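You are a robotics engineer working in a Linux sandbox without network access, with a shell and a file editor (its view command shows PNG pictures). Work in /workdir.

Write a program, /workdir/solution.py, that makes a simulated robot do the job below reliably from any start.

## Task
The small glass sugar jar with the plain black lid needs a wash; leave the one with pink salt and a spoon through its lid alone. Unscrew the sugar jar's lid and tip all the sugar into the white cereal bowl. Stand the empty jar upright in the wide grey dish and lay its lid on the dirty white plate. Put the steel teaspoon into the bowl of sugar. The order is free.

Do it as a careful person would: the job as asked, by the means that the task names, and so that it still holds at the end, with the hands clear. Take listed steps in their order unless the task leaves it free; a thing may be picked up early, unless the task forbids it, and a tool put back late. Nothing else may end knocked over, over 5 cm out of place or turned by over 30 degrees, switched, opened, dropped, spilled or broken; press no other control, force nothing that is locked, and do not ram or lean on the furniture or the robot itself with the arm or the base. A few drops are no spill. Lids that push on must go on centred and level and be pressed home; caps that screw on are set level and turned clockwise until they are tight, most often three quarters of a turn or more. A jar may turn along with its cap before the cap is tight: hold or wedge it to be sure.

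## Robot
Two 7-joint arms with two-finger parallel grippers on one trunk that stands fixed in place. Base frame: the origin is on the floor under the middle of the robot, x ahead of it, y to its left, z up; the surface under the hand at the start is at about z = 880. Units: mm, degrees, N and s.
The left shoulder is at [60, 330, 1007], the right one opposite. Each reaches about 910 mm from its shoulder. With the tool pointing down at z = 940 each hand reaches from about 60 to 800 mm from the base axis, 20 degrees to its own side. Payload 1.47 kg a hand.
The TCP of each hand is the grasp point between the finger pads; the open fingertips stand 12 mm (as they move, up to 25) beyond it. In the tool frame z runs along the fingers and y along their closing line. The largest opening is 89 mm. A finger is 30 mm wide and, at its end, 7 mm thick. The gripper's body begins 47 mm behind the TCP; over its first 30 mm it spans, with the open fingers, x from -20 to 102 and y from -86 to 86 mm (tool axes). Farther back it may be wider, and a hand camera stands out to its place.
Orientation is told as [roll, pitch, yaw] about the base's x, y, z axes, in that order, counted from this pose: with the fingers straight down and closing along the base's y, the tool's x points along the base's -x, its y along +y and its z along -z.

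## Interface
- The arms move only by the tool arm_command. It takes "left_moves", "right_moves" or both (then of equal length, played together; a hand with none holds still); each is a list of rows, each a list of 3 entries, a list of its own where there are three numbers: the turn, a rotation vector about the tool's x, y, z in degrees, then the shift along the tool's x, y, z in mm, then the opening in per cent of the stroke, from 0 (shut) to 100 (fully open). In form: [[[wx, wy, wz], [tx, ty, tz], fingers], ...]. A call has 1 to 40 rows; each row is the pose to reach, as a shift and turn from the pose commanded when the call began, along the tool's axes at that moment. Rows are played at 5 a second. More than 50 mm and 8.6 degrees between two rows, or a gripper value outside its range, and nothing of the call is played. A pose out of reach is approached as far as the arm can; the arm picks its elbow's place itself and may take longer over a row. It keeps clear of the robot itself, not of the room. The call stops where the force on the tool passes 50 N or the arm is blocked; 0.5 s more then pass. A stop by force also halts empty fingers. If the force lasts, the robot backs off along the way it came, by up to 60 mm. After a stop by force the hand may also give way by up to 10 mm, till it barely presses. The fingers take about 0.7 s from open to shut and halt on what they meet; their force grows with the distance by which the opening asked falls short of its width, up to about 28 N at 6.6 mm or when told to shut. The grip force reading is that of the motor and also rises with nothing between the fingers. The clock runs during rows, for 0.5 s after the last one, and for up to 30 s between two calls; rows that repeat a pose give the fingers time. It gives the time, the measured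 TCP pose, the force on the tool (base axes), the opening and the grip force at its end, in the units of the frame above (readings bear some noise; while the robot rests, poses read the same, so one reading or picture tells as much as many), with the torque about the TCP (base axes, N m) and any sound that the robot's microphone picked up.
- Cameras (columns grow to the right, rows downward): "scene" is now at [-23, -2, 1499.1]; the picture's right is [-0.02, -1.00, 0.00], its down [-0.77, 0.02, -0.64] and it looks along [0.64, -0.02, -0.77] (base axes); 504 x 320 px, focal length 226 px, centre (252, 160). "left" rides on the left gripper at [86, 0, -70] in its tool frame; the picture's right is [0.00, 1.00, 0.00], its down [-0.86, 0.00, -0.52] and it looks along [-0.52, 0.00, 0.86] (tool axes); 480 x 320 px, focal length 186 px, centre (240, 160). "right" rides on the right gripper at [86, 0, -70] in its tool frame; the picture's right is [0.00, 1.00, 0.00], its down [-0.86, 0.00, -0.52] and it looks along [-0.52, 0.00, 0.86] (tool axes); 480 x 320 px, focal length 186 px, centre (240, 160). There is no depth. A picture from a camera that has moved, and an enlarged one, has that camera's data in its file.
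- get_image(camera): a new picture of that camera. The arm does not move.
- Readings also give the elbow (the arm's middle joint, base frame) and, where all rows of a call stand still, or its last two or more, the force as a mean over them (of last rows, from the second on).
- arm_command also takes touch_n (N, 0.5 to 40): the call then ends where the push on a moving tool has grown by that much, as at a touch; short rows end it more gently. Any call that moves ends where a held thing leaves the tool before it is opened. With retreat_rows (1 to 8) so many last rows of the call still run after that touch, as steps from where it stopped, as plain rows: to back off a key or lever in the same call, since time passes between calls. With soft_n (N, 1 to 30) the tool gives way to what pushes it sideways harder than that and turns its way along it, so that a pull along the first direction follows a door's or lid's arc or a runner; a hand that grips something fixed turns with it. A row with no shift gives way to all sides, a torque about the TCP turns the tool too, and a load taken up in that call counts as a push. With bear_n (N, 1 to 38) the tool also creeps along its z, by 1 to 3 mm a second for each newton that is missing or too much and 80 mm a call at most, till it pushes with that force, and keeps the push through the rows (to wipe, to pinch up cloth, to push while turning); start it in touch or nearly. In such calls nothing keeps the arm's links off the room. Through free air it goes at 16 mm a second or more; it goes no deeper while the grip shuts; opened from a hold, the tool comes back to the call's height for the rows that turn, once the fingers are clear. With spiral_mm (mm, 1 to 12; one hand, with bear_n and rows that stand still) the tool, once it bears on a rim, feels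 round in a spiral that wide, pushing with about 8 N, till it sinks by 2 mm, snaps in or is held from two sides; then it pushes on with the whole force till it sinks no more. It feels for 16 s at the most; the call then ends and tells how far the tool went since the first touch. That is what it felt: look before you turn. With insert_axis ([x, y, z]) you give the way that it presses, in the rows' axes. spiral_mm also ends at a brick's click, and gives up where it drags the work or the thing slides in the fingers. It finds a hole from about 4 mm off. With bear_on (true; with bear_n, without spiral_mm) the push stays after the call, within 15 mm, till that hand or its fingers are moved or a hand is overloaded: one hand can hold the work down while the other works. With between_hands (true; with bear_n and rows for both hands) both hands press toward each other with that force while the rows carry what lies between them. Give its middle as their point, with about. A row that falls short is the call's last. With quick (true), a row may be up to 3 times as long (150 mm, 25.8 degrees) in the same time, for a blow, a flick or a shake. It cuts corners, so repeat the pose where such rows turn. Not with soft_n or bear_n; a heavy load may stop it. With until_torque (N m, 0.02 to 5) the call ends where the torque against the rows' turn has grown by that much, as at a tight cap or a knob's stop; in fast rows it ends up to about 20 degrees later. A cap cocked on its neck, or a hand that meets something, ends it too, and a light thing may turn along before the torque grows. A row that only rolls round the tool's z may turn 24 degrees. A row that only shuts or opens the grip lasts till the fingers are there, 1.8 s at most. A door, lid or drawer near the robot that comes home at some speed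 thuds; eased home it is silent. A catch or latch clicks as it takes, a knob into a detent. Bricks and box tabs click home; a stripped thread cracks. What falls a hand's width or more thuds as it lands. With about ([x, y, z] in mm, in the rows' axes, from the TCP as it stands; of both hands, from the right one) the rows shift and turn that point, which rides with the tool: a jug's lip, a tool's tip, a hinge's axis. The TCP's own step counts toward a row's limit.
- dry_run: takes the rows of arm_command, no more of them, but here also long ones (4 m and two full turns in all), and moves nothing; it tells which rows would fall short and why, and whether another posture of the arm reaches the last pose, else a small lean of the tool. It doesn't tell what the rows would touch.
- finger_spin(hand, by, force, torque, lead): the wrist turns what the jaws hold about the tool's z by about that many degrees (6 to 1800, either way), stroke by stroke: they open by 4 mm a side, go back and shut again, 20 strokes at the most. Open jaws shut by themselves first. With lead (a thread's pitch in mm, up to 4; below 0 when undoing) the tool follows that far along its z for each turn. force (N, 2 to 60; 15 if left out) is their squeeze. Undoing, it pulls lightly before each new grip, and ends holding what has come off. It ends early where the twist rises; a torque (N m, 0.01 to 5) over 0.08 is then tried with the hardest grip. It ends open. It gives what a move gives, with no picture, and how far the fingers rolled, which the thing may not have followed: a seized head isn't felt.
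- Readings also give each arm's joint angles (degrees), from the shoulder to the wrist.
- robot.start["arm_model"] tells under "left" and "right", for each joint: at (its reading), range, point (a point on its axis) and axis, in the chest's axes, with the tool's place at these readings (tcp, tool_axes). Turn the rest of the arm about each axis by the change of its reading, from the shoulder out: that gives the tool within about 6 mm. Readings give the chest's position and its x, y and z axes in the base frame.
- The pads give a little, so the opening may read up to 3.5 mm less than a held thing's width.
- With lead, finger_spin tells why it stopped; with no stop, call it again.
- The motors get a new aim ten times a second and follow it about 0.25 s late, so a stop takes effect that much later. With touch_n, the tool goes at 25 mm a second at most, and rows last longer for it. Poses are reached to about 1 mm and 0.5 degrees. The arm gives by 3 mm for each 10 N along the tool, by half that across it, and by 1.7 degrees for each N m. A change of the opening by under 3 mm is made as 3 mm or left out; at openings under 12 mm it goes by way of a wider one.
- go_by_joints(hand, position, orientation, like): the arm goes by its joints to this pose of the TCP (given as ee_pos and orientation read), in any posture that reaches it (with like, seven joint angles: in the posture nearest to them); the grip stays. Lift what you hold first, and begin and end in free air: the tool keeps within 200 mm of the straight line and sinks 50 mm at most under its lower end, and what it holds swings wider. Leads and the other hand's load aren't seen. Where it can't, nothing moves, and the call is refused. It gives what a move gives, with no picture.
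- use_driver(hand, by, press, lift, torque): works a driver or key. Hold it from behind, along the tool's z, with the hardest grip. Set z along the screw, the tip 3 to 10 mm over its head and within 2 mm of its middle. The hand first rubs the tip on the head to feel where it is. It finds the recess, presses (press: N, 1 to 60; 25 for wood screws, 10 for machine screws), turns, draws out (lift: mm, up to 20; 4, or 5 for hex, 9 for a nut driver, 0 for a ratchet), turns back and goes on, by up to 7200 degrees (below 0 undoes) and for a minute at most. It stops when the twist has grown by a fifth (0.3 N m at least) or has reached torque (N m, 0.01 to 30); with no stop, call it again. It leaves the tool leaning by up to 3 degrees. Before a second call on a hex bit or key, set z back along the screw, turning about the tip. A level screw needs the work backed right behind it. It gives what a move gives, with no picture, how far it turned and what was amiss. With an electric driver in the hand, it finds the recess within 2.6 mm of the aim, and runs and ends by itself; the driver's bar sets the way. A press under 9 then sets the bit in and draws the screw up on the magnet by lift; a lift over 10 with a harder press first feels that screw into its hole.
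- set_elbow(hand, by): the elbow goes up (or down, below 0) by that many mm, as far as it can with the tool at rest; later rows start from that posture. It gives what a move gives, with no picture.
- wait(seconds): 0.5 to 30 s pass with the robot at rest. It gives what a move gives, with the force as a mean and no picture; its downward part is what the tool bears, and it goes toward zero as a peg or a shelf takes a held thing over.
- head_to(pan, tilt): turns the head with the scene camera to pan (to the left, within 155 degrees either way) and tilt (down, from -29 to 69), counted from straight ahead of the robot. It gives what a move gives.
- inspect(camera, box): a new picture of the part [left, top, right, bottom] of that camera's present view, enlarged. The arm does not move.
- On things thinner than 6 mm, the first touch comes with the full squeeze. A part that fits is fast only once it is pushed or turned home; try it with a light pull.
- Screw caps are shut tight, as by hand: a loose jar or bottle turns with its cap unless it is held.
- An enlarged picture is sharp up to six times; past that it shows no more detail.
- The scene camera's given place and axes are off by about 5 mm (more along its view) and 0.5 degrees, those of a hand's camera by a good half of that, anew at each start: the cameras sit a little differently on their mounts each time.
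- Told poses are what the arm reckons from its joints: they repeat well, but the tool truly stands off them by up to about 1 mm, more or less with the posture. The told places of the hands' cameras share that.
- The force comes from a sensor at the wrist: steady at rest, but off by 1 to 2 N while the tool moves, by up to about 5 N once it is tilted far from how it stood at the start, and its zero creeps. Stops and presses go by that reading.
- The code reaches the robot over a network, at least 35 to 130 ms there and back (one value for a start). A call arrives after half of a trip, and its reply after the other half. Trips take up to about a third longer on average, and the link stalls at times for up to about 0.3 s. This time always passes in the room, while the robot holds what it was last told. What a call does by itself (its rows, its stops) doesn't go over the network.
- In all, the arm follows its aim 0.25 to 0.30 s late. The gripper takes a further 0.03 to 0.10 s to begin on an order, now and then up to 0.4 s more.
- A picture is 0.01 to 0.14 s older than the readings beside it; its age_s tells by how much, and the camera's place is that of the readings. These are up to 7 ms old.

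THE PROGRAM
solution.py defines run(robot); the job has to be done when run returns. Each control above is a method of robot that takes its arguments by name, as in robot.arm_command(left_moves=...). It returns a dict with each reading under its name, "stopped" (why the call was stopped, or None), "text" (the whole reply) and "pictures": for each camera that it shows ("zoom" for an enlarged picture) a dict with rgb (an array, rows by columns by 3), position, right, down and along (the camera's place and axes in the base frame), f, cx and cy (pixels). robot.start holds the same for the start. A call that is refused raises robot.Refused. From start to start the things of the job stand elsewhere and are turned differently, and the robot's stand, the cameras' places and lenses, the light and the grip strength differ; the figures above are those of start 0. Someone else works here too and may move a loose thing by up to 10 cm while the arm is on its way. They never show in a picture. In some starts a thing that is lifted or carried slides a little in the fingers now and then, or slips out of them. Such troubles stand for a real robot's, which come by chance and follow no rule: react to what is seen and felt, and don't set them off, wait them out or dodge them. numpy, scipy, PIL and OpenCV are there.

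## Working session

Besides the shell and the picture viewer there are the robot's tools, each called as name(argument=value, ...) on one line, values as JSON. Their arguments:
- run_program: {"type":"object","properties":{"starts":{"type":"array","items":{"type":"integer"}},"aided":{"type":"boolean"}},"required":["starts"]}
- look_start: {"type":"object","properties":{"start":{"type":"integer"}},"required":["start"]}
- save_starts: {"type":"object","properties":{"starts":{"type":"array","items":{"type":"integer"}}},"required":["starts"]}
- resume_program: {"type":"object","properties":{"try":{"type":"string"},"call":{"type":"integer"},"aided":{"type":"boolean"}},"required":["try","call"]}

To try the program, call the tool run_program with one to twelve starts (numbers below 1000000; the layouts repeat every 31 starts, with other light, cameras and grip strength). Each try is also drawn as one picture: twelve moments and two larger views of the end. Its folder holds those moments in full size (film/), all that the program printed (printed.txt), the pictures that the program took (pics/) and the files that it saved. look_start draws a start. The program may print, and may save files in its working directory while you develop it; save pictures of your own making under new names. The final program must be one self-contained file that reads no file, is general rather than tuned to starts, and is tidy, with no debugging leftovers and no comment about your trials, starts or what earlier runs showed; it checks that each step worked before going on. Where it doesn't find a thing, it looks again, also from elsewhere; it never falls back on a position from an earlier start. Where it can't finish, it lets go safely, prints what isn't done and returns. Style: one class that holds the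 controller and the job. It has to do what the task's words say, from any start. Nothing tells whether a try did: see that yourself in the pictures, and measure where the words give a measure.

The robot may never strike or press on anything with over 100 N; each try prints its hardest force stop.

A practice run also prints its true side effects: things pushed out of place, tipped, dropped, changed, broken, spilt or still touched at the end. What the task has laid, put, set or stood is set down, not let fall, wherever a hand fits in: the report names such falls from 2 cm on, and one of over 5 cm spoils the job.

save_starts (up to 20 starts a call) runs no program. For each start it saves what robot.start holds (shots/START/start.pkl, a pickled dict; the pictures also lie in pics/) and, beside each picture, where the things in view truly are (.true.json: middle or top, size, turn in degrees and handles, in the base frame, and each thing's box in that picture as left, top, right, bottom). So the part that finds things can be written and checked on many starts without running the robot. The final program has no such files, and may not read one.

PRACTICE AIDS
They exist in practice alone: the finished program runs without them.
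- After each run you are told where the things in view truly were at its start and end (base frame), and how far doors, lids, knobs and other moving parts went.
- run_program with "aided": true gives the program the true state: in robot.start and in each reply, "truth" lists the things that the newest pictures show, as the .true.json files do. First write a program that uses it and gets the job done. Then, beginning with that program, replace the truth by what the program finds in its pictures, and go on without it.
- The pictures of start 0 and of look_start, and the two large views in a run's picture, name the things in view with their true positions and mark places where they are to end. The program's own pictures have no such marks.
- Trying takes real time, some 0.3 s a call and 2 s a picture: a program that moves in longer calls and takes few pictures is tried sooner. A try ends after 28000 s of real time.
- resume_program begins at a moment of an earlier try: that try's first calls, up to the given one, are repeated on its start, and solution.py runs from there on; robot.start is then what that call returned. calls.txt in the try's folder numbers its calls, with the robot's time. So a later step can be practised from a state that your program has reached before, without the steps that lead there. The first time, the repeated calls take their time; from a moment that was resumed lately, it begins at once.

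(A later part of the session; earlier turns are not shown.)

View /tmp/m.png

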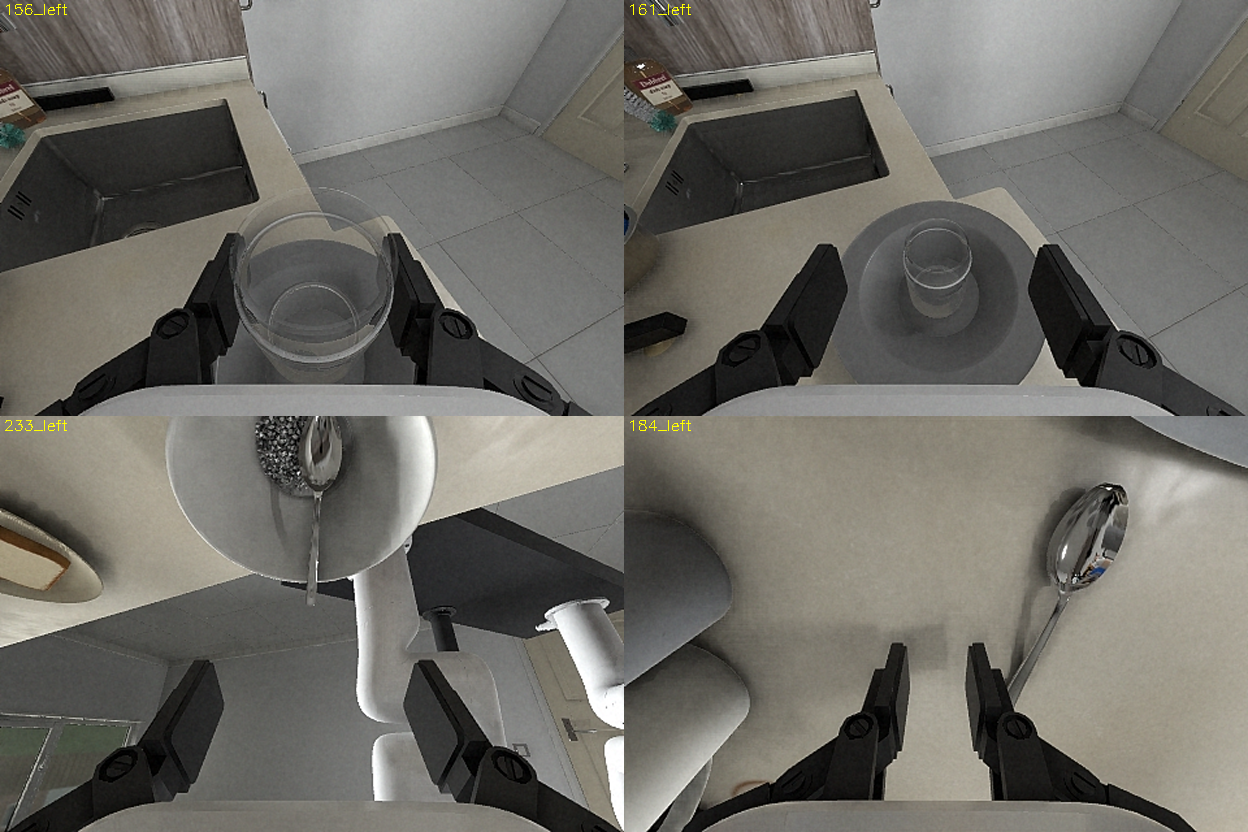

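run_program(starts=[217,218,219,220,222,223,224,225,226,227,233,242])

```text
start 217: the program ran to its end; ended at 304 s after 215 calls; force stops 0; side effects: none; picture: runs/048_start217/film.png
truly, at the start (base frame, mm): sugar jar middle [351.0, -84.0, 932.0], turned 153.0 degrees; cereal bowl middle [371.0, 103.0, 914.0], turned -64.0 degrees; pasta bowl middle [388.0, -315.0, 902.0], turned -170.0 degrees; sugar jar lid middle [351.0, -84.0, 981.0], turned 153.0 degrees; lunch plate middle [601.0, 284.0, 890.0], turned -6.0 degrees; teaspoon middle [697.0, -52.0, 887.0], turned 115.0 degrees; sponge middle [600.0, -305.0, 896.0]
truly, at the end (base frame, mm): sugar jar middle [389.0, -313.0, 939.0], turned 126.0 degrees; cereal bowl middle [371.0, 103.0, 914.0], turned -64.0 degrees; pasta bowl middle [388.0, -315.0, 902.0], turned -170.0 degrees; sugar jar lid middle [602.0, 287.0, 896.0], turned -46.0 degrees; lunch plate middle [601.0, 284.0, 890.0], turned -6.0 degrees; teaspoon middle [350.0, 117.0, 926.0], turned -30.0 degrees; lid middle [580.0, 438.0, 996.0], turned -60.0 degrees; steel pot clip middle [755.0, -588.0, 1259.0], turned -90.0 degrees; frother plunger middle [755.0, -614.0, 1232.0], turned -90.0 degrees
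truly, parts that move: cutlery drawer slides from 0 (shut) to 420 (open) mm: 0 at the start, 0 to 0 on the way, 0 at the end; tea drawer slides from 0 (shut) to 420 (open) mm: 0 at the start, 0 to 0 on the way, 0 at the end; kettle switch turns from 0 (shut) to 14 (open) degrees: 0 at the start, 0 to 0 on the way, 0 at the end; kettle lid turns from 0 (shut) to 82 (open) degrees: -0 at the start, -0 to -0 on the way, -0 at the end; toaster lever slides from 0 (shut) to 76 (open) mm: -0 at the start, -0 to -0 on the way, -0 at the end; utensil drawer slides from 0 (shut) to 420 (open) mm: 0 at the start, 0 to 0 on the way, 0 at the end; spray bottle trigger turns from 0 (shut) to 20 (open) degrees: -0 at the start, -0 to -0 on the way, -0 at the end
Trouble: the right hand missed the spoon.

start 218: the program ran to its end; ended at 256 s after 183 calls; force stops 0; side effects: none; picture: runs/048_start218/film.png
truly, at the start (base frame, mm): sugar jar middle [607.0, -54.0, 932.0], turned 29.0 degrees; cereal bowl middle [316.0, 156.0, 914.0], turned -94.0 degrees; pasta bowl middle [351.0, -406.0, 902.0], turned 83.0 degrees; sugar jar lid middle [607.0, -54.0, 981.0], turned 29.0 degrees; lunch plate middle [593.0, 208.0, 890.0], turned 119.0 degrees; teaspoon middle [604.0, -167.0, 887.0], turned 175.0 degrees; sponge middle [550.0, -305.0, 896.0]; dish brush middle [625.0, -228.0, 900.0], turned 1.0 degrees
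truly, at the end (base frame, mm): sugar jar middle [351.0, -395.0, 939.0], turned 44.0 degrees; cereal bowl middle [316.0, 156.0, 914.0], turned -94.0 degrees; pasta bowl middle [351.0, -406.0, 902.0], turned 83.0 degrees; sugar jar lid middle [591.0, 210.0, 896.0], turned -164.0 degrees; lunch plate middle [593.0, 208.0, 890.0], turned 119.0 degrees; teaspoon middle [341.0, 162.0, 926.0], turned -164.0 degrees; lid middle [530.0, 438.0, 996.0], turned -60.0 degrees; steel pot clip middle [705.0, -587.0, 1259.0], turned -90.0 degrees; frother plunger middle [705.0, -614.0, 1232.0], turned -90.0 degrees; cutlery caddy middle [717.0, -618.0, 1212.0], turned -90.0 degrees; juice box middle [530.0, 438.0, 939.0], turned -60.0 degrees; plastic spoon middle [741.0, -604.0, 1234.0], turned 10.0 degrees
truly, parts that move: kettle lid turns from 0 (shut) to 82 (open) degrees: -0 at the start, -0 to -0 on the way, -0 at the end; spray bottle trigger turns from 0 (shut) to 20 (open) degrees: -0 at the start, -0 to -0 on the way, -0 at the end; kettle switch turns from 0 (shut) to 14 (open) degrees: 0 at the start, 0 to 0 on the way, 0 at the end; tea drawer slides from 0 (shut) to 420 (open) mm: 0 at the start, 0 to 0 on the way, 0 at the end; toaster browning dial turns from 0 (shut) to 250 (open) degrees: 100 at the start, 100 to 100 on the way, 100 at the end; cutlery drawer slides from 0 (shut) to 420 (open) mm: 0 at the start, 0 to 0 on the way, 0 at the end; utensil drawer slides from 0 (shut) to 420 (open) mm: 0 at the start, 0 to 0 on the way, 0 at the end

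start 219: the program ran to its end; ended at 348 s after 233 calls; force stops 0; side effects: none; picture: runs/048_start219/film.png
truly, at the start (base frame, mm): sugar jar middle [677.0, 38.0, 932.0], turned -101.0 degrees; cereal bowl middle [424.0, 248.0, 914.0], turned 63.0 degrees; pasta bowl middle [383.0, -297.0, 902.0], turned -80.0 degrees; sugar jar lid middle [677.0, 38.0, 981.0], turned -101.0 degrees; lunch plate middle [655.0, 300.0, 890.0], turned -90.0 degrees; teaspoon middle [661.0, -109.0, 887.0], turned -6.0 degrees; sponge middle [600.0, -305.0, 896.0]
truly, at the end (base frame, mm): sugar jar middle [385.0, -303.0, 939.0], turned -135.0 degrees; cereal bowl middle [424.0, 248.0, 914.0], turned 63.0 degrees; pasta bowl middle [383.0, -297.0, 902.0], turned -80.0 degrees; sugar jar lid middle [654.0, 303.0, 896.0], turned 164.0 degrees; lunch plate middle [655.0, 300.0, 890.0], turned -90.0 degrees; teaspoon middle [436.0, 271.0, 927.0], turned -115.0 degrees; lid middle [580.0, 438.0, 996.0], turned -60.0 degrees; steel pot clip middle [755.0, -588.0, 1259.0], turned -90.0 degrees; frother plunger middle [755.0, -614.0, 1232.0], turned -90.0 degrees
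truly, parts that move: toaster lever slides from 0 (shut) to 76 (open) mm: -0 at the start, -0 to -0 on the way, -0 at the end; toaster browning dial turns from 0 (shut) to 250 (open) degrees: 100 at the start, 100 to 100 on the way, 100 at the end; kettle lid turns from 0 (shut) to 82 (open) degrees: -0 at the start, -0 to -0 on the way, -0 at the end; kettle switch turns from 0 (shut) to 14 (open) degrees: 0 at the start, 0 to 0 on the way, 0 at the end; tea drawer slides from 0 (shut) to 420 (open) mm: 0 at the start, 0 to 0 on the way, 0 at the end; cutlery drawer slides from 0 (shut) to 420 (open) mm: 0 at the start, 0 to 0 on the way, 0 at the end; toaster cancel button slides from 0 (shut) to 2 (open) mm: -0 at the start, -0 to -0 on the way, -0 at the end; utensil drawer slides from 0 (shut) to 420 (open) mm: 0 at the start, 0 to 0 on the way, 0 at the end
Trouble: the right hand missed the spoon.

start 220: the program ran to its end; ended at 292 s after 207 calls; force stops 0; side effects: none; picture: runs/048_start220/film.png
truly, at the start (base frame, mm): sugar jar middle [631.0, -77.0, 932.0], turned -141.0 degrees; cereal bowl middle [408.0, 107.0, 914.0], turned -17.0 degrees; pasta bowl middle [527.0, -548.0, 902.0], turned -5.0 degrees; sugar jar lid middle [631.0, -77.0, 981.0], turned -141.0 degrees; lunch plate middle [660.0, 165.0, 890.0], turned -62.0 degrees; teaspoon middle [653.0, -180.0, 887.0], turned -178.0 degrees; lid middle [630.0, 388.0, 996.0], turned -60.0 degrees
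truly, at the end (base frame, mm): sugar jar middle [523.0, -557.0, 939.0], turned 166.0 degrees; cereal bowl middle [408.0, 107.0, 914.0], turned -17.0 degrees; pasta bowl middle [527.0, -548.0, 902.0], turned -5.0 degrees; sugar jar lid middle [662.0, 166.0, 896.0], turned -25.0 degrees; lunch plate middle [660.0, 165.0, 890.0], turned -62.0 degrees; teaspoon middle [401.0, 132.0, 928.0], turned -67.0 degrees; lid middle [630.0, 388.0, 996.0], turned -60.0 degrees
truly, parts that move: toaster browning dial turns from 0 (shut) to 250 (open) degrees: 100 at the start, 100 to 100 on the way, 100 at the end; toaster lever slides from 0 (shut) to 76 (open) mm: -0 at the start, -0 to -0 on the way, -0 at the end; kettle lid turns from 0 (shut) to 82 (open) degrees: -0 at the start, -0 to -0 on the way, -0 at the end; kettle switch turns from 0 (shut) to 14 (open) degrees: 0 at the start, 0 to 0 on the way, 0 at the end; tea drawer slides from 0 (shut) to 420 (open) mm: 0 at the start, 0 to 0 on the way, 0 at the end; cutlery drawer slides from 0 (shut) to 420 (open) mm: 0 at the start, 0 to 0 on the way, 0 at the end; utensil drawer slides from 0 (shut) to 420 (open) mm: 0 at the start, 0 to 0 on the way, 0 at the end; spray bottle trigger turns from 0 (shut) to 20 (open) degrees: -0 at the start, -0 to -0 on the way, -0 at the end

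start 222: the program ran to its end; ended at 266 s after 182 calls; force stops 0; side effects: none; picture: runs/048_start222/film.png
truly, at the start (base frame, mm): sugar jar middle [468.0, -6.0, 932.0], turned -95.0 degrees; cereal bowl middle [628.0, 11.0, 914.0], turned 7.0 degrees; pasta bowl middle [451.0, -431.0, 902.0], turned -11.0 degrees; sugar jar lid middle [468.0, -6.0, 981.0], turned -95.0 degrees; lunch plate middle [705.0, 250.0, 890.0], turned -90.0 degrees; teaspoon middle [700.0, -147.0, 887.0], turned 29.0 degrees; lid middle [630.0, 388.0, 996.0], turned -60.0 degrees
truly, at the end (base frame, mm): sugar jar middle [453.0, -435.0, 939.0], turned -179.0 degrees; cereal bowl middle [628.0, 11.0, 914.0], turned 7.0 degrees; pasta bowl middle [451.0, -431.0, 902.0], turned -11.0 degrees; sugar jar lid middle [703.0, 248.0, 896.0], turned 106.0 degrees; lunch plate middle [705.0, 250.0, 890.0], turned -90.0 degrees; teaspoon middle [649.0, 28.0, 926.0], turned -128.0 degrees; lid middle [630.0, 388.0, 996.0], turned -60.0 degrees
truly, parts that move: tea drawer slides from 0 (shut) to 420 (open) mm: 0 at the start, 0 to 0 on the way, 0 at the end; kettle switch turns from 0 (shut) to 14 (open) degrees: 0 at the start, 0 to 0 on the way, 0 at the end; kettle lid turns from 0 (shut) to 82 (open) degrees: -0 at the start, -0 to -0 on the way, -0 at the end; toaster browning dial turns from 0 (shut) to 250 (open) degrees: 100 at the start, 100 to 100 on the way, 100 at the end; toaster lever slides from 0 (shut) to 76 (open) mm: -0 at the start, -0 to -0 on the way, -0 at the end; cutlery drawer slides from 0 (shut) to 420 (open) mm: 0 at the start, 0 to 0 on the way, 0 at the end; utensil drawer slides from 0 (shut) to 420 (open) mm: 0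 at the start, 0 to 0 on the way, 0 at the end; spray bottle trigger turns from 0 (shut) to 20 (open) degrees: -0 at the start, -0 to -0 on the way, -0 at the end

start 223: the program ran to its end; ended at 272 s after 190 calls; force stops 0; side effects: none; picture: runs/048_start223/film.png
truly, at the start (base frame, mm): sugar jar middle [335.0, -144.0, 932.0], turned -77.0 degrees; cereal bowl middle [380.0, 55.0, 914.0], turned 27.0 degrees; pasta bowl middle [378.0, -343.0, 902.0], turned -91.0 degrees; sugar jar lid middle [335.0, -144.0, 981.0], turned -77.0 degrees; lunch plate middle [598.0, 232.0, 890.0], turned 0.0 degrees; teaspoon middle [554.0, -58.0, 887.0], turned -84.0 degrees
truly, at the end (base frame, mm): sugar jar middle [378.0, -342.0, 939.0], turned -105.0 degrees; cereal bowl middle [380.0, 55.0, 914.0], turned 27.0 degrees; pasta bowl middle [378.0, -343.0, 902.0], turned -91.0 degrees; sugar jar lid middle [596.0, 236.0, 896.0], turned -87.0 degrees; lunch plate middle [598.0, 232.0, 890.0], turned 0.0 degrees; teaspoon middle [356.0, 61.0, 927.0], turned -17.0 degrees; lid middle [580.0, 438.0, 996.0], turned -60.0 degrees; steel pot clip middle [755.0, -588.0, 1259.0], turned -90.0 degrees; frother plunger middle [755.0, -614.0, 1232.0], turned -90.0 degrees
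truly, parts that move: tea drawer slides from 0 (shut) to 420 (open) mm: 0 at the start, 0 to 0 on the way, 0 at the end; cutlery drawer slides from 0 (shut) to 420 (open) mm: 0 at the start, 0 to 0 on the way, 0 at the end; kettle lid turns from 0 (shut) to 82 (open) degrees: -0 at the start, -0 to -0 on the way, -0 at the end; kettle switch turns from 0 (shut) to 14 (open) degrees: 0 at the start, 0 to 0 on the way, 0 at the end; toaster browning dial turns from 0 (shut) to 250 (open) degrees: 100 at the start, 100 to 100 on the way, 100 at the end; utensil drawer slides from 0 (shut) to 420 (open) mm: 0 at the start, 0 to 0 on the way, 0 at the end

start 224: the program ran to its end; ended at 271 s after 187 calls; force stops 0; side effects: none; picture: runs/048_start224/film.png
truly, at the start (base frame, mm): sugar jar middle [551.0, 94.0, 932.0], turned 50.0 degrees; cereal bowl middle [458.0, 313.0, 914.0], turned 42.0 degrees; pasta bowl middle [470.0, -270.0, 902.0], turned -90.0 degrees; sugar jar lid middle [551.0, 94.0, 981.0], turned 50.0 degrees; lunch plate middle [725.0, 236.0, 890.0], turned 0.0 degrees; teaspoon middle [717.0, -32.0, 887.0], turned 157.0 degrees; lid middle [630.0, 488.0, 996.0], turned -60.0 degrees
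truly, at the end (base frame, mm): sugar jar middle [470.0, -274.0, 939.0], turned 7.0 degrees; cereal bowl middle [458.0, 313.0, 914.0], turned 42.0 degrees; pasta bowl middle [470.0, -270.0, 902.0], turned -90.0 degrees; sugar jar lid middle [721.0, 238.0, 896.0], turned 156.0 degrees; lunch plate middle [725.0, 236.0, 890.0], turned 0.0 degrees; teaspoon middle [471.0, 337.0, 927.0], turned -119.0 degrees; lid middle [630.0, 488.0, 996.0], turned -60.0 degrees
truly, parts that move: tea drawer slides from 0 (shut) to 420 (open) mm: 0 at the start, 0 to 0 on the way, 0 at the end; kettle switch turns from 0 (shut) to 14 (open) degrees: 0 at the start, 0 to 0 on the way, 0 at the end; kettle lid turns from 0 (shut) to 82 (open) degrees: -0 at the start, -0 to -0 on the way, -0 at the end; toaster browning dial turns from 0 (shut) to 250 (open) degrees: 100 at the start, 100 to 100 on the way, 100 at the end; toaster cancel button slides from 0 (shut) to 2 (open) mm: -0 at the start, -0 to -0 on the way, -0 at the end; cutlery drawer slides from 0 (shut) to 420 (open) mm: 0 at the start, 0 to 0 on the way, 0 at the end; utensil drawer slides from 0 (shut) to 420 (open) mm: 0 at the start, 0 to 0 on the way, 0 at the end; spray bottle trigger turns from 0 (shut) to 20 (open) degrees: -0 at the start, -0 to -0 on the way, -0 at the end

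start 225: the program ran to its end; ended at 393 s after 279 calls; force stops 0; side effects: none; picture: runs/048_start225/film.png
truly, at the start (base frame, mm): sugar jar middle [620.0, -96.0, 932.0], turned 9.0 degrees; cereal bowl middle [459.0, 116.0, 914.0], turned -106.0 degrees; pasta bowl middle [464.0, -447.0, 902.0], turned 88.0 degrees; sugar jar lid middle [620.0, -96.0, 981.0], turned 9.0 degrees; lunch plate middle [722.0, 260.0, 890.0], turned 98.0 degrees; teaspoon middle [680.0, -172.0, 887.0], turned 2.0 degrees
truly, at the end (base frame, mm): sugar jar middle [464.0, -451.0, 939.0], turned -87.0 degrees; cereal bowl middle [459.0, 116.0, 914.0], turned -106.0 degrees; pasta bowl middle [464.0, -447.0, 902.0], turned 88.0 degrees; sugar jar lid middle [718.0, 261.0, 896.0], turned 8.0 degrees; lunch plate middle [722.0, 260.0, 890.0], turned 98.0 degrees; teaspoon middle [451.0, 140.0, 926.0], turned -66.0 degrees; lid middle [630.0, 438.0, 996.0], turned -60.0 degrees
truly, parts that move: kettle lid turns from 0 (shut) to 82 (open) degrees: -0 at the start, -0 to -0 on the way, -0 at the end; kettle switch turns from 0 (shut) to 14 (open) degrees: 0 at the start, 0 to 0 on the way, 0 at the end; toaster browning dial turns from 0 (shut) to 250 (open) degrees: 100 at the start, 100 to 100 on the way, 100 at the end; toaster lever slides from 0 (shut) to 76 (open) mm: -0 at the start, -0 to -0 on the way, -0 at the end; tea drawer slides from 0 (shut) to 420 (open) mm: 0 at the start, 0 to 0 on the way, 0 at the end; spray bottle trigger turns from 0 (shut) to 20 (open) degrees: -0 at the start, -0 to -0 on the way, -0 at the end; cutlery drawer slides from 0 (shut) to 420 (open) mm: 0 at the start, 0 to 0 on the way, 0 at the end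; utensil drawer slides from 0 (shut) to 420 (open) mm: 0 at the start, 0 to 0 on the way, 0 at the end
Trouble: the spoon slipped out of the right hand.
Trouble: the spoon slipped out of the right hand.

start 226: the program ran to its end; ended at 290 s after 207 calls; force stops 0; side effects: none; picture: runs/048_start226/film.png
truly, at the start (base frame, mm): sugar jar middle [482.0, -200.0, 932.0], turned 88.0 degrees; cereal bowl middle [577.0, 52.0, 914.0], turned -89.0 degrees; pasta bowl middle [498.0, -588.0, 902.0], turned 145.0 degrees; sugar jar lid middle [482.0, -200.0, 981.0], turned 88.0 degrees; lunch plate middle [705.0, 250.0, 890.0], turned -90.0 degrees; teaspoon middle [745.0, -77.0, 887.0], turned -126.0 degrees
truly, at the end (base frame, mm): sugar jar middle [493.0, -597.0, 939.0], turned 55.0 degrees; cereal bowl middle [577.0, 52.0, 914.0], turned -89.0 degrees; pasta bowl middle [498.0, -588.0, 902.0], turned 145.0 degrees; sugar jar lid middle [702.0, 247.0, 896.0], turned -176.0 degrees; lunch plate middle [705.0, 250.0, 890.0], turned -90.0 degrees; teaspoon middle [578.0, 80.0, 927.0], turned -103.0 degrees; lid middle [630.0, 388.0, 996.0], turned -60.0 degrees
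truly, parts that move: cutlery drawer slides from 0 (shut) to 420 (open) mm: 0 at the start, 0 to 0 on the way, 0 at the end; tea drawer slides from 0 (shut) to 420 (open) mm: 0 at the start, 0 to 0 on the way, 0 at the end; kettle switch turns from 0 (shut) to 14 (open) degrees: 0 at the start, 0 to 0 on the way, 0 at the end; toaster browning dial turns from 0 (shut) to 250 (open) degrees: 100 at the start, 100 to 100 on the way, 100 at the end; kettle lid turns from 0 (shut) to 82 (open) degrees: -0 at the start, -0 to -0 on the way, -0 at the end; toaster lever slides from 0 (shut) to 76 (open) mm: -0 at the start, -0 to -0 on the way, -0 at the end; toaster cancel button slides from 0 (shut) to 2 (open) mm: -0 at the start, -0 to -0 on the way, -0 at the end; utensil drawer slides from 0 (shut) to 420 (open) mm: 0 at the start, 0 to 0 on the way, 0 at the end

start 227: the program ran to its end; ended at 261 s after 185 calls; force stops 0; side effects: none; picture: runs/048_start227/film.png
truly, at the start (base frame, mm): sugar jar middle [528.0, 34.0, 932.0], turned 84.0 degrees; cereal bowl middle [465.0, 253.0, 914.0], turned -170.0 degrees; pasta bowl middle [441.0, -250.0, 902.0], turned 86.0 degrees; sugar jar lid middle [528.0, 34.0, 981.0], turned 84.0 degrees; lunch plate middle [697.0, 277.0, 890.0], turned -86.0 degrees; teaspoon middle [656.0, -24.0, 887.0], turned -58.0 degrees
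truly, at the end (base frame, mm): sugar jar middle [447.0, -262.0, 939.0], turned 59.0 degrees; cereal bowl middle [465.0, 253.0, 914.0], turned -170.0 degrees; pasta bowl middle [441.0, -250.0, 902.0], turned 86.0 degrees; sugar jar lid middle [697.0, 279.0, 896.0], turned 129.0 degrees; lunch plate middle [697.0, 277.0, 890.0], turned -86.0 degrees; teaspoon middle [451.0, 274.0, 927.0], turned -57.0 degrees; lid middle [630.0, 438.0, 996.0], turned -60.0 degrees
truly, parts that move: tea drawer slides from 0 (shut) to 420 (open) mm: 0 at the start, 0 to 0 on the way, 0 at the end; kettle switch turns from 0 (shut) to 14 (open) degrees: 0 at the start, 0 to 0 on the way, 0 at the end; kettle lid turns from 0 (shut) to 82 (open) degrees: -0 at the start, -0 to -0 on the way, -0 at the end; toaster browning dial turns from 0 (shut) to 250 (open) degrees: 100 at the start, 100 to 100 on the way, 100 at the end; toaster lever slides from 0 (shut) to 76 (open) mm: -0 at the start, -0 to -0 on the way, -0 at the end; toaster cancel button slides from 0 (shut) to 2 (open) mm: -0 at the start, -0 to -0 on the way, -0 at the end; cutlery drawer slides from 0 (shut) to 420 (open) mm: 0 at the start, 0 to 0 on the way, 0 at the end; utensil drawer slides from 0 (shut) to 420 (open) mm: 0 at the start, 0 to 0 on the way, 0 at the end

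start 233: the program ran to its end; ended at 287 s after 201 calls; force stops 0; side effects: none; picture: runs/048_start233/film.png
truly, at the start (base frame, mm): sugar jar middle [549.0, 61.0, 932.0], turned 168.0 degrees; cereal bowl middle [320.0, 257.0, 914.0], turned 39.0 degrees; pasta bowl middle [354.0, -453.0, 902.0], turned -94.0 degrees; sugar jar lid middle [549.0, 61.0, 981.0], turned 168.0 degrees; lunch plate middle [605.0, 300.0, 890.0], turned -90.0 degrees; teaspoon middle [622.0, -61.0, 887.0], turned -76.0 degrees; sponge middle [550.0, -305.0, 896.0]; lid middle [530.0, 438.0, 996.0], turned -60.0 degrees; plastic beaker middle [645.0, -404.0, 977.0], turned -90.0 degrees; plastic beaker middle [645.0, -404.0, 943.0], turned -90.0 degrees
truly, at the end (base frame, mm): sugar jar middle [356.0, -451.0, 939.0], turned 159.0 degrees; cereal bowl middle [320.0, 257.0, 914.0], turned 39.0 degrees; pasta bowl middle [354.0, -453.0, 902.0], turned -94.0 degrees; sugar jar lid middle [610.0, 305.0, 896.0], turned -69.0 degrees; lunch plate middle [605.0, 300.0, 890.0], turned -90.0 degrees; teaspoon middle [324.0, 285.0, 927.0], turned -114.0 degrees; lid middle [530.0, 438.0, 996.0], turned -60.0 degrees; steel pot clip middle [705.0, -587.0, 1259.0], turned -90.0 degrees; frother plunger middle [705.0, -614.0, 1232.0], turned -90.0 degrees; cutlery caddy middle [717.0, -618.0, 1212.0], turned -90.0 degrees; plastic spoon middle [741.0, -604.0, 1234.0], turned 10.0 degrees; juice box middle [530.0, 438.0, 939.0], turned -60.0 degrees
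truly, parts that move: toaster browning dial turns from 0 (shut) to 250 (open) degrees: 100 at the start, 100 to 100 on the way, 100 at the end; kettle lid turns from 0 (shut) to 82 (open) degrees: -0 at the start, -0 to -0 on the way, -0 at the end; toaster lever slides from 0 (shut) to 76 (open) mm: -0 at the start, -0 to -0 on the way, -0 at the end; spray bottle trigger turns from 0 (shut) to 20 (open) degrees: -0 at the start, -0 to -0 on the way, -0 at the end; kettle switch turns from 0 (shut) to 14 (open) degrees: 0 at the start, 0 to 0 on the way, 0 at the end; tea drawer slides from 0 (shut) to 420 (open) mm: 0 at the start, 0 to 0 on the way, 0 at the end; cutlery drawer slides from 0 (shut) to 420 (open) mm: 0 at the start, 0 to 0 on the way, 0 at the end; utensil drawer slides from 0 (shut) to 420 (open) mm: 0 at the start, 0 to 0 on the way, 0 at the end
Trouble: the spoon is no longer where it was.

start 242: the program ran to its end; ended at 355 s after 237 calls; force stops 0; side effects: none; picture: runs/048_start242/film.png
truly, at the start (base frame, mm): sugar jar middle [332.0, -95.0, 932.0], turned 75.0 degrees; cereal bowl middle [535.0, 68.0, 914.0], turned 17.0 degrees; pasta bowl middle [420.0, -320.0, 902.0], turned -90.0 degrees; sugar jar lid middle [332.0, -95.0, 981.0], turned 75.0 degrees; lunch plate middle [655.0, 300.0, 890.0], turned -90.0 degrees; teaspoon middle [631.0, -69.0, 887.0], turned -14.0 degrees; sponge middle [600.0, -305.0, 896.0]
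truly, at the end (base frame, mm): sugar jar middle [423.0, -327.0, 939.0], turned -49.0 degrees; cereal bowl middle [535.0, 68.0, 914.0], turned 17.0 degrees; pasta bowl middle [420.0, -320.0, 902.0], turned -90.0 degrees; sugar jar lid middle [658.0, 304.0, 896.0], turned -137.0 degrees; lunch plate middle [655.0, 300.0, 890.0], turned -90.0 degrees; teaspoon middle [524.0, 40.0, 929.0], turned 58.0 degrees; lid middle [580.0, 438.0, 996.0], turned -60.0 degrees; steel pot clip middle [755.0, -588.0, 1259.0], turned -90.0 degrees; frother plunger middle [755.0, -614.0, 1232.0], turned -90.0 degrees
truly, parts that move: cutlery drawer slides from 0 (shut) to 420 (open) mm: 0 at the start, 0 to 0 on the way, 0 at the end; tea drawer slides from 0 (shut) to 420 (open) mm: 0 at the start, 0 to 0 on the way, 0 at the end; kettle switch turns from 0 (shut) to 14 (open) degrees: 0 at the start, 0 to 0 on the way, 0 at the end; kettle lid turns from 0 (shut) to 82 (open) degrees: -0 at the start, -0 to -0 on the way, -0 at the end; toaster browning dial turns from 0 (shut) to 250 (open) degrees: 100 at the start, 100 to 100 on the way, 100 at the end; toaster lever slides from 0 (shut) to 76 (open) mm: -0 at the start, -0 to -0 on the way, -0 at the end; utensil drawer slides from 0 (shut) to 420 (open) mm: 0 at the start, 0 to 0 on the way, 0 at the end; spray bottle trigger turns from 0 (shut) to 20 (open) degrees: -0 at the start, -0 to -0 on the way, -0 at the end
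Trouble: the spoon slipped out of the right hand.
```

```bash
cd /workdir && cmp solution.py final_046.py && echo "solution.py == final_046.py"; python dev/ends.py 048 '{"217":[[371,103],[389,-313]],"218":[[316,156],[351,-395]],"219":[[424,248],[385,-303]],"220":[[408,107],[523,-557]],"222":[[628,11],[453,-435]],"223":[[380,55],[378,-342]],"224":[[458,313],[470,-274]],"225":[[459,116],[464,-451]],"226":[[577,52],[493,-597]],"227":[[465,253],[447,-262]],"233":[[320,257],[356,-451]],"242":[[535,68],[423,-327]]}'; for d in runs/04[678]_start*; do [ -s $d/printed.txt ] && echo "$d: $(tr '\n' '|' < $d/printed.txt)"; done; ls -d runs/04[678]_start* | wc -l
```

```text
solution.py == final_046.py
runs/046_start195: Trouble: the jar slipped out of the right hand.|
runs/047_start210: Trouble: the spoon slipped out of the right hand.|
runs/047_start212: Trouble: the jar slipped out of the right hand.|Trouble: the spoon was moved.|Trouble: the spoon slipped out of the right hand.|
runs/047_start213: Trouble: the left hand missed the spoon.|
runs/048_start217: Trouble: the right hand missed the spoon.|
runs/048_start219: Trouble: the right hand missed the spoon.|
runs/048_start225: Trouble: the spoon slipped out of the right hand.|Trouble: the spoon slipped out of the right hand.|
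runs/048_start233: Trouble: the spoon is no longer where it was.|
runs/048_start242: Trouble: the spoon slipped out of the right hand.|
36
```

View /tmp/ends.png

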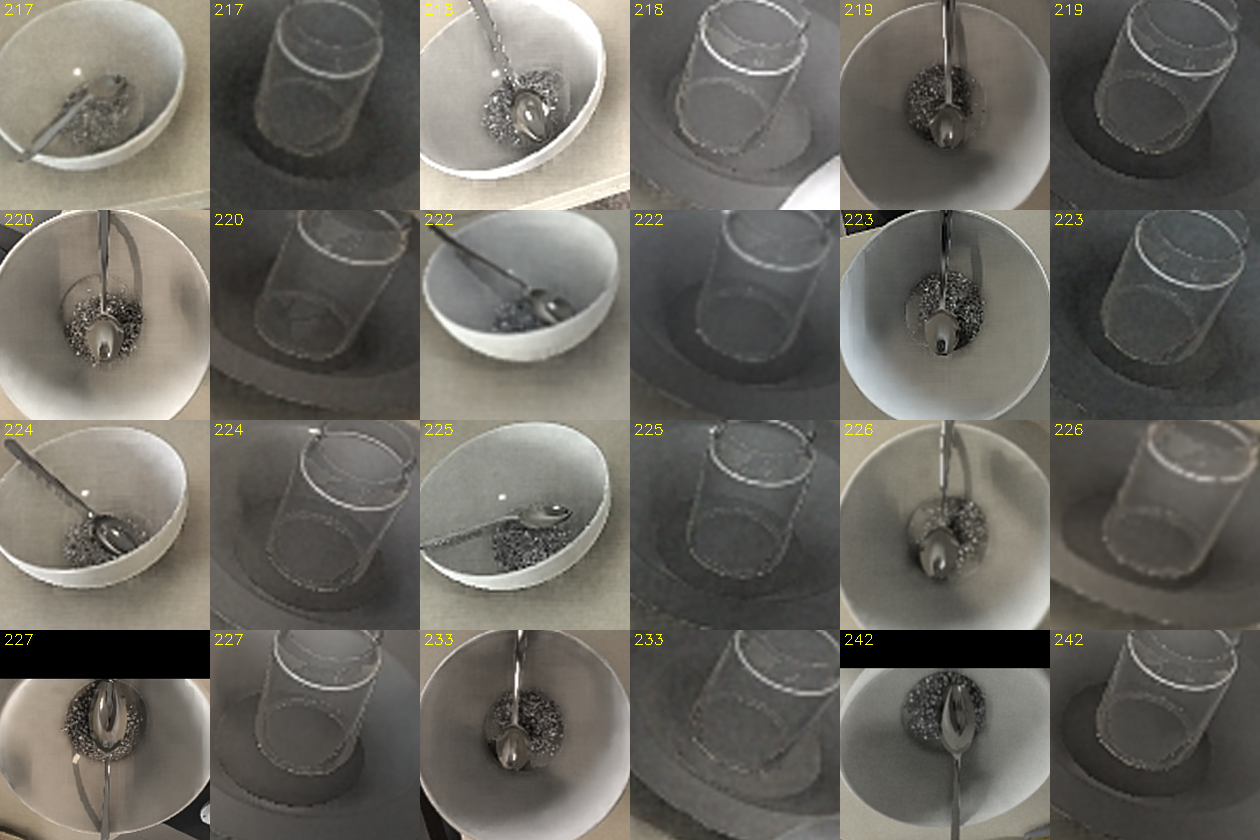

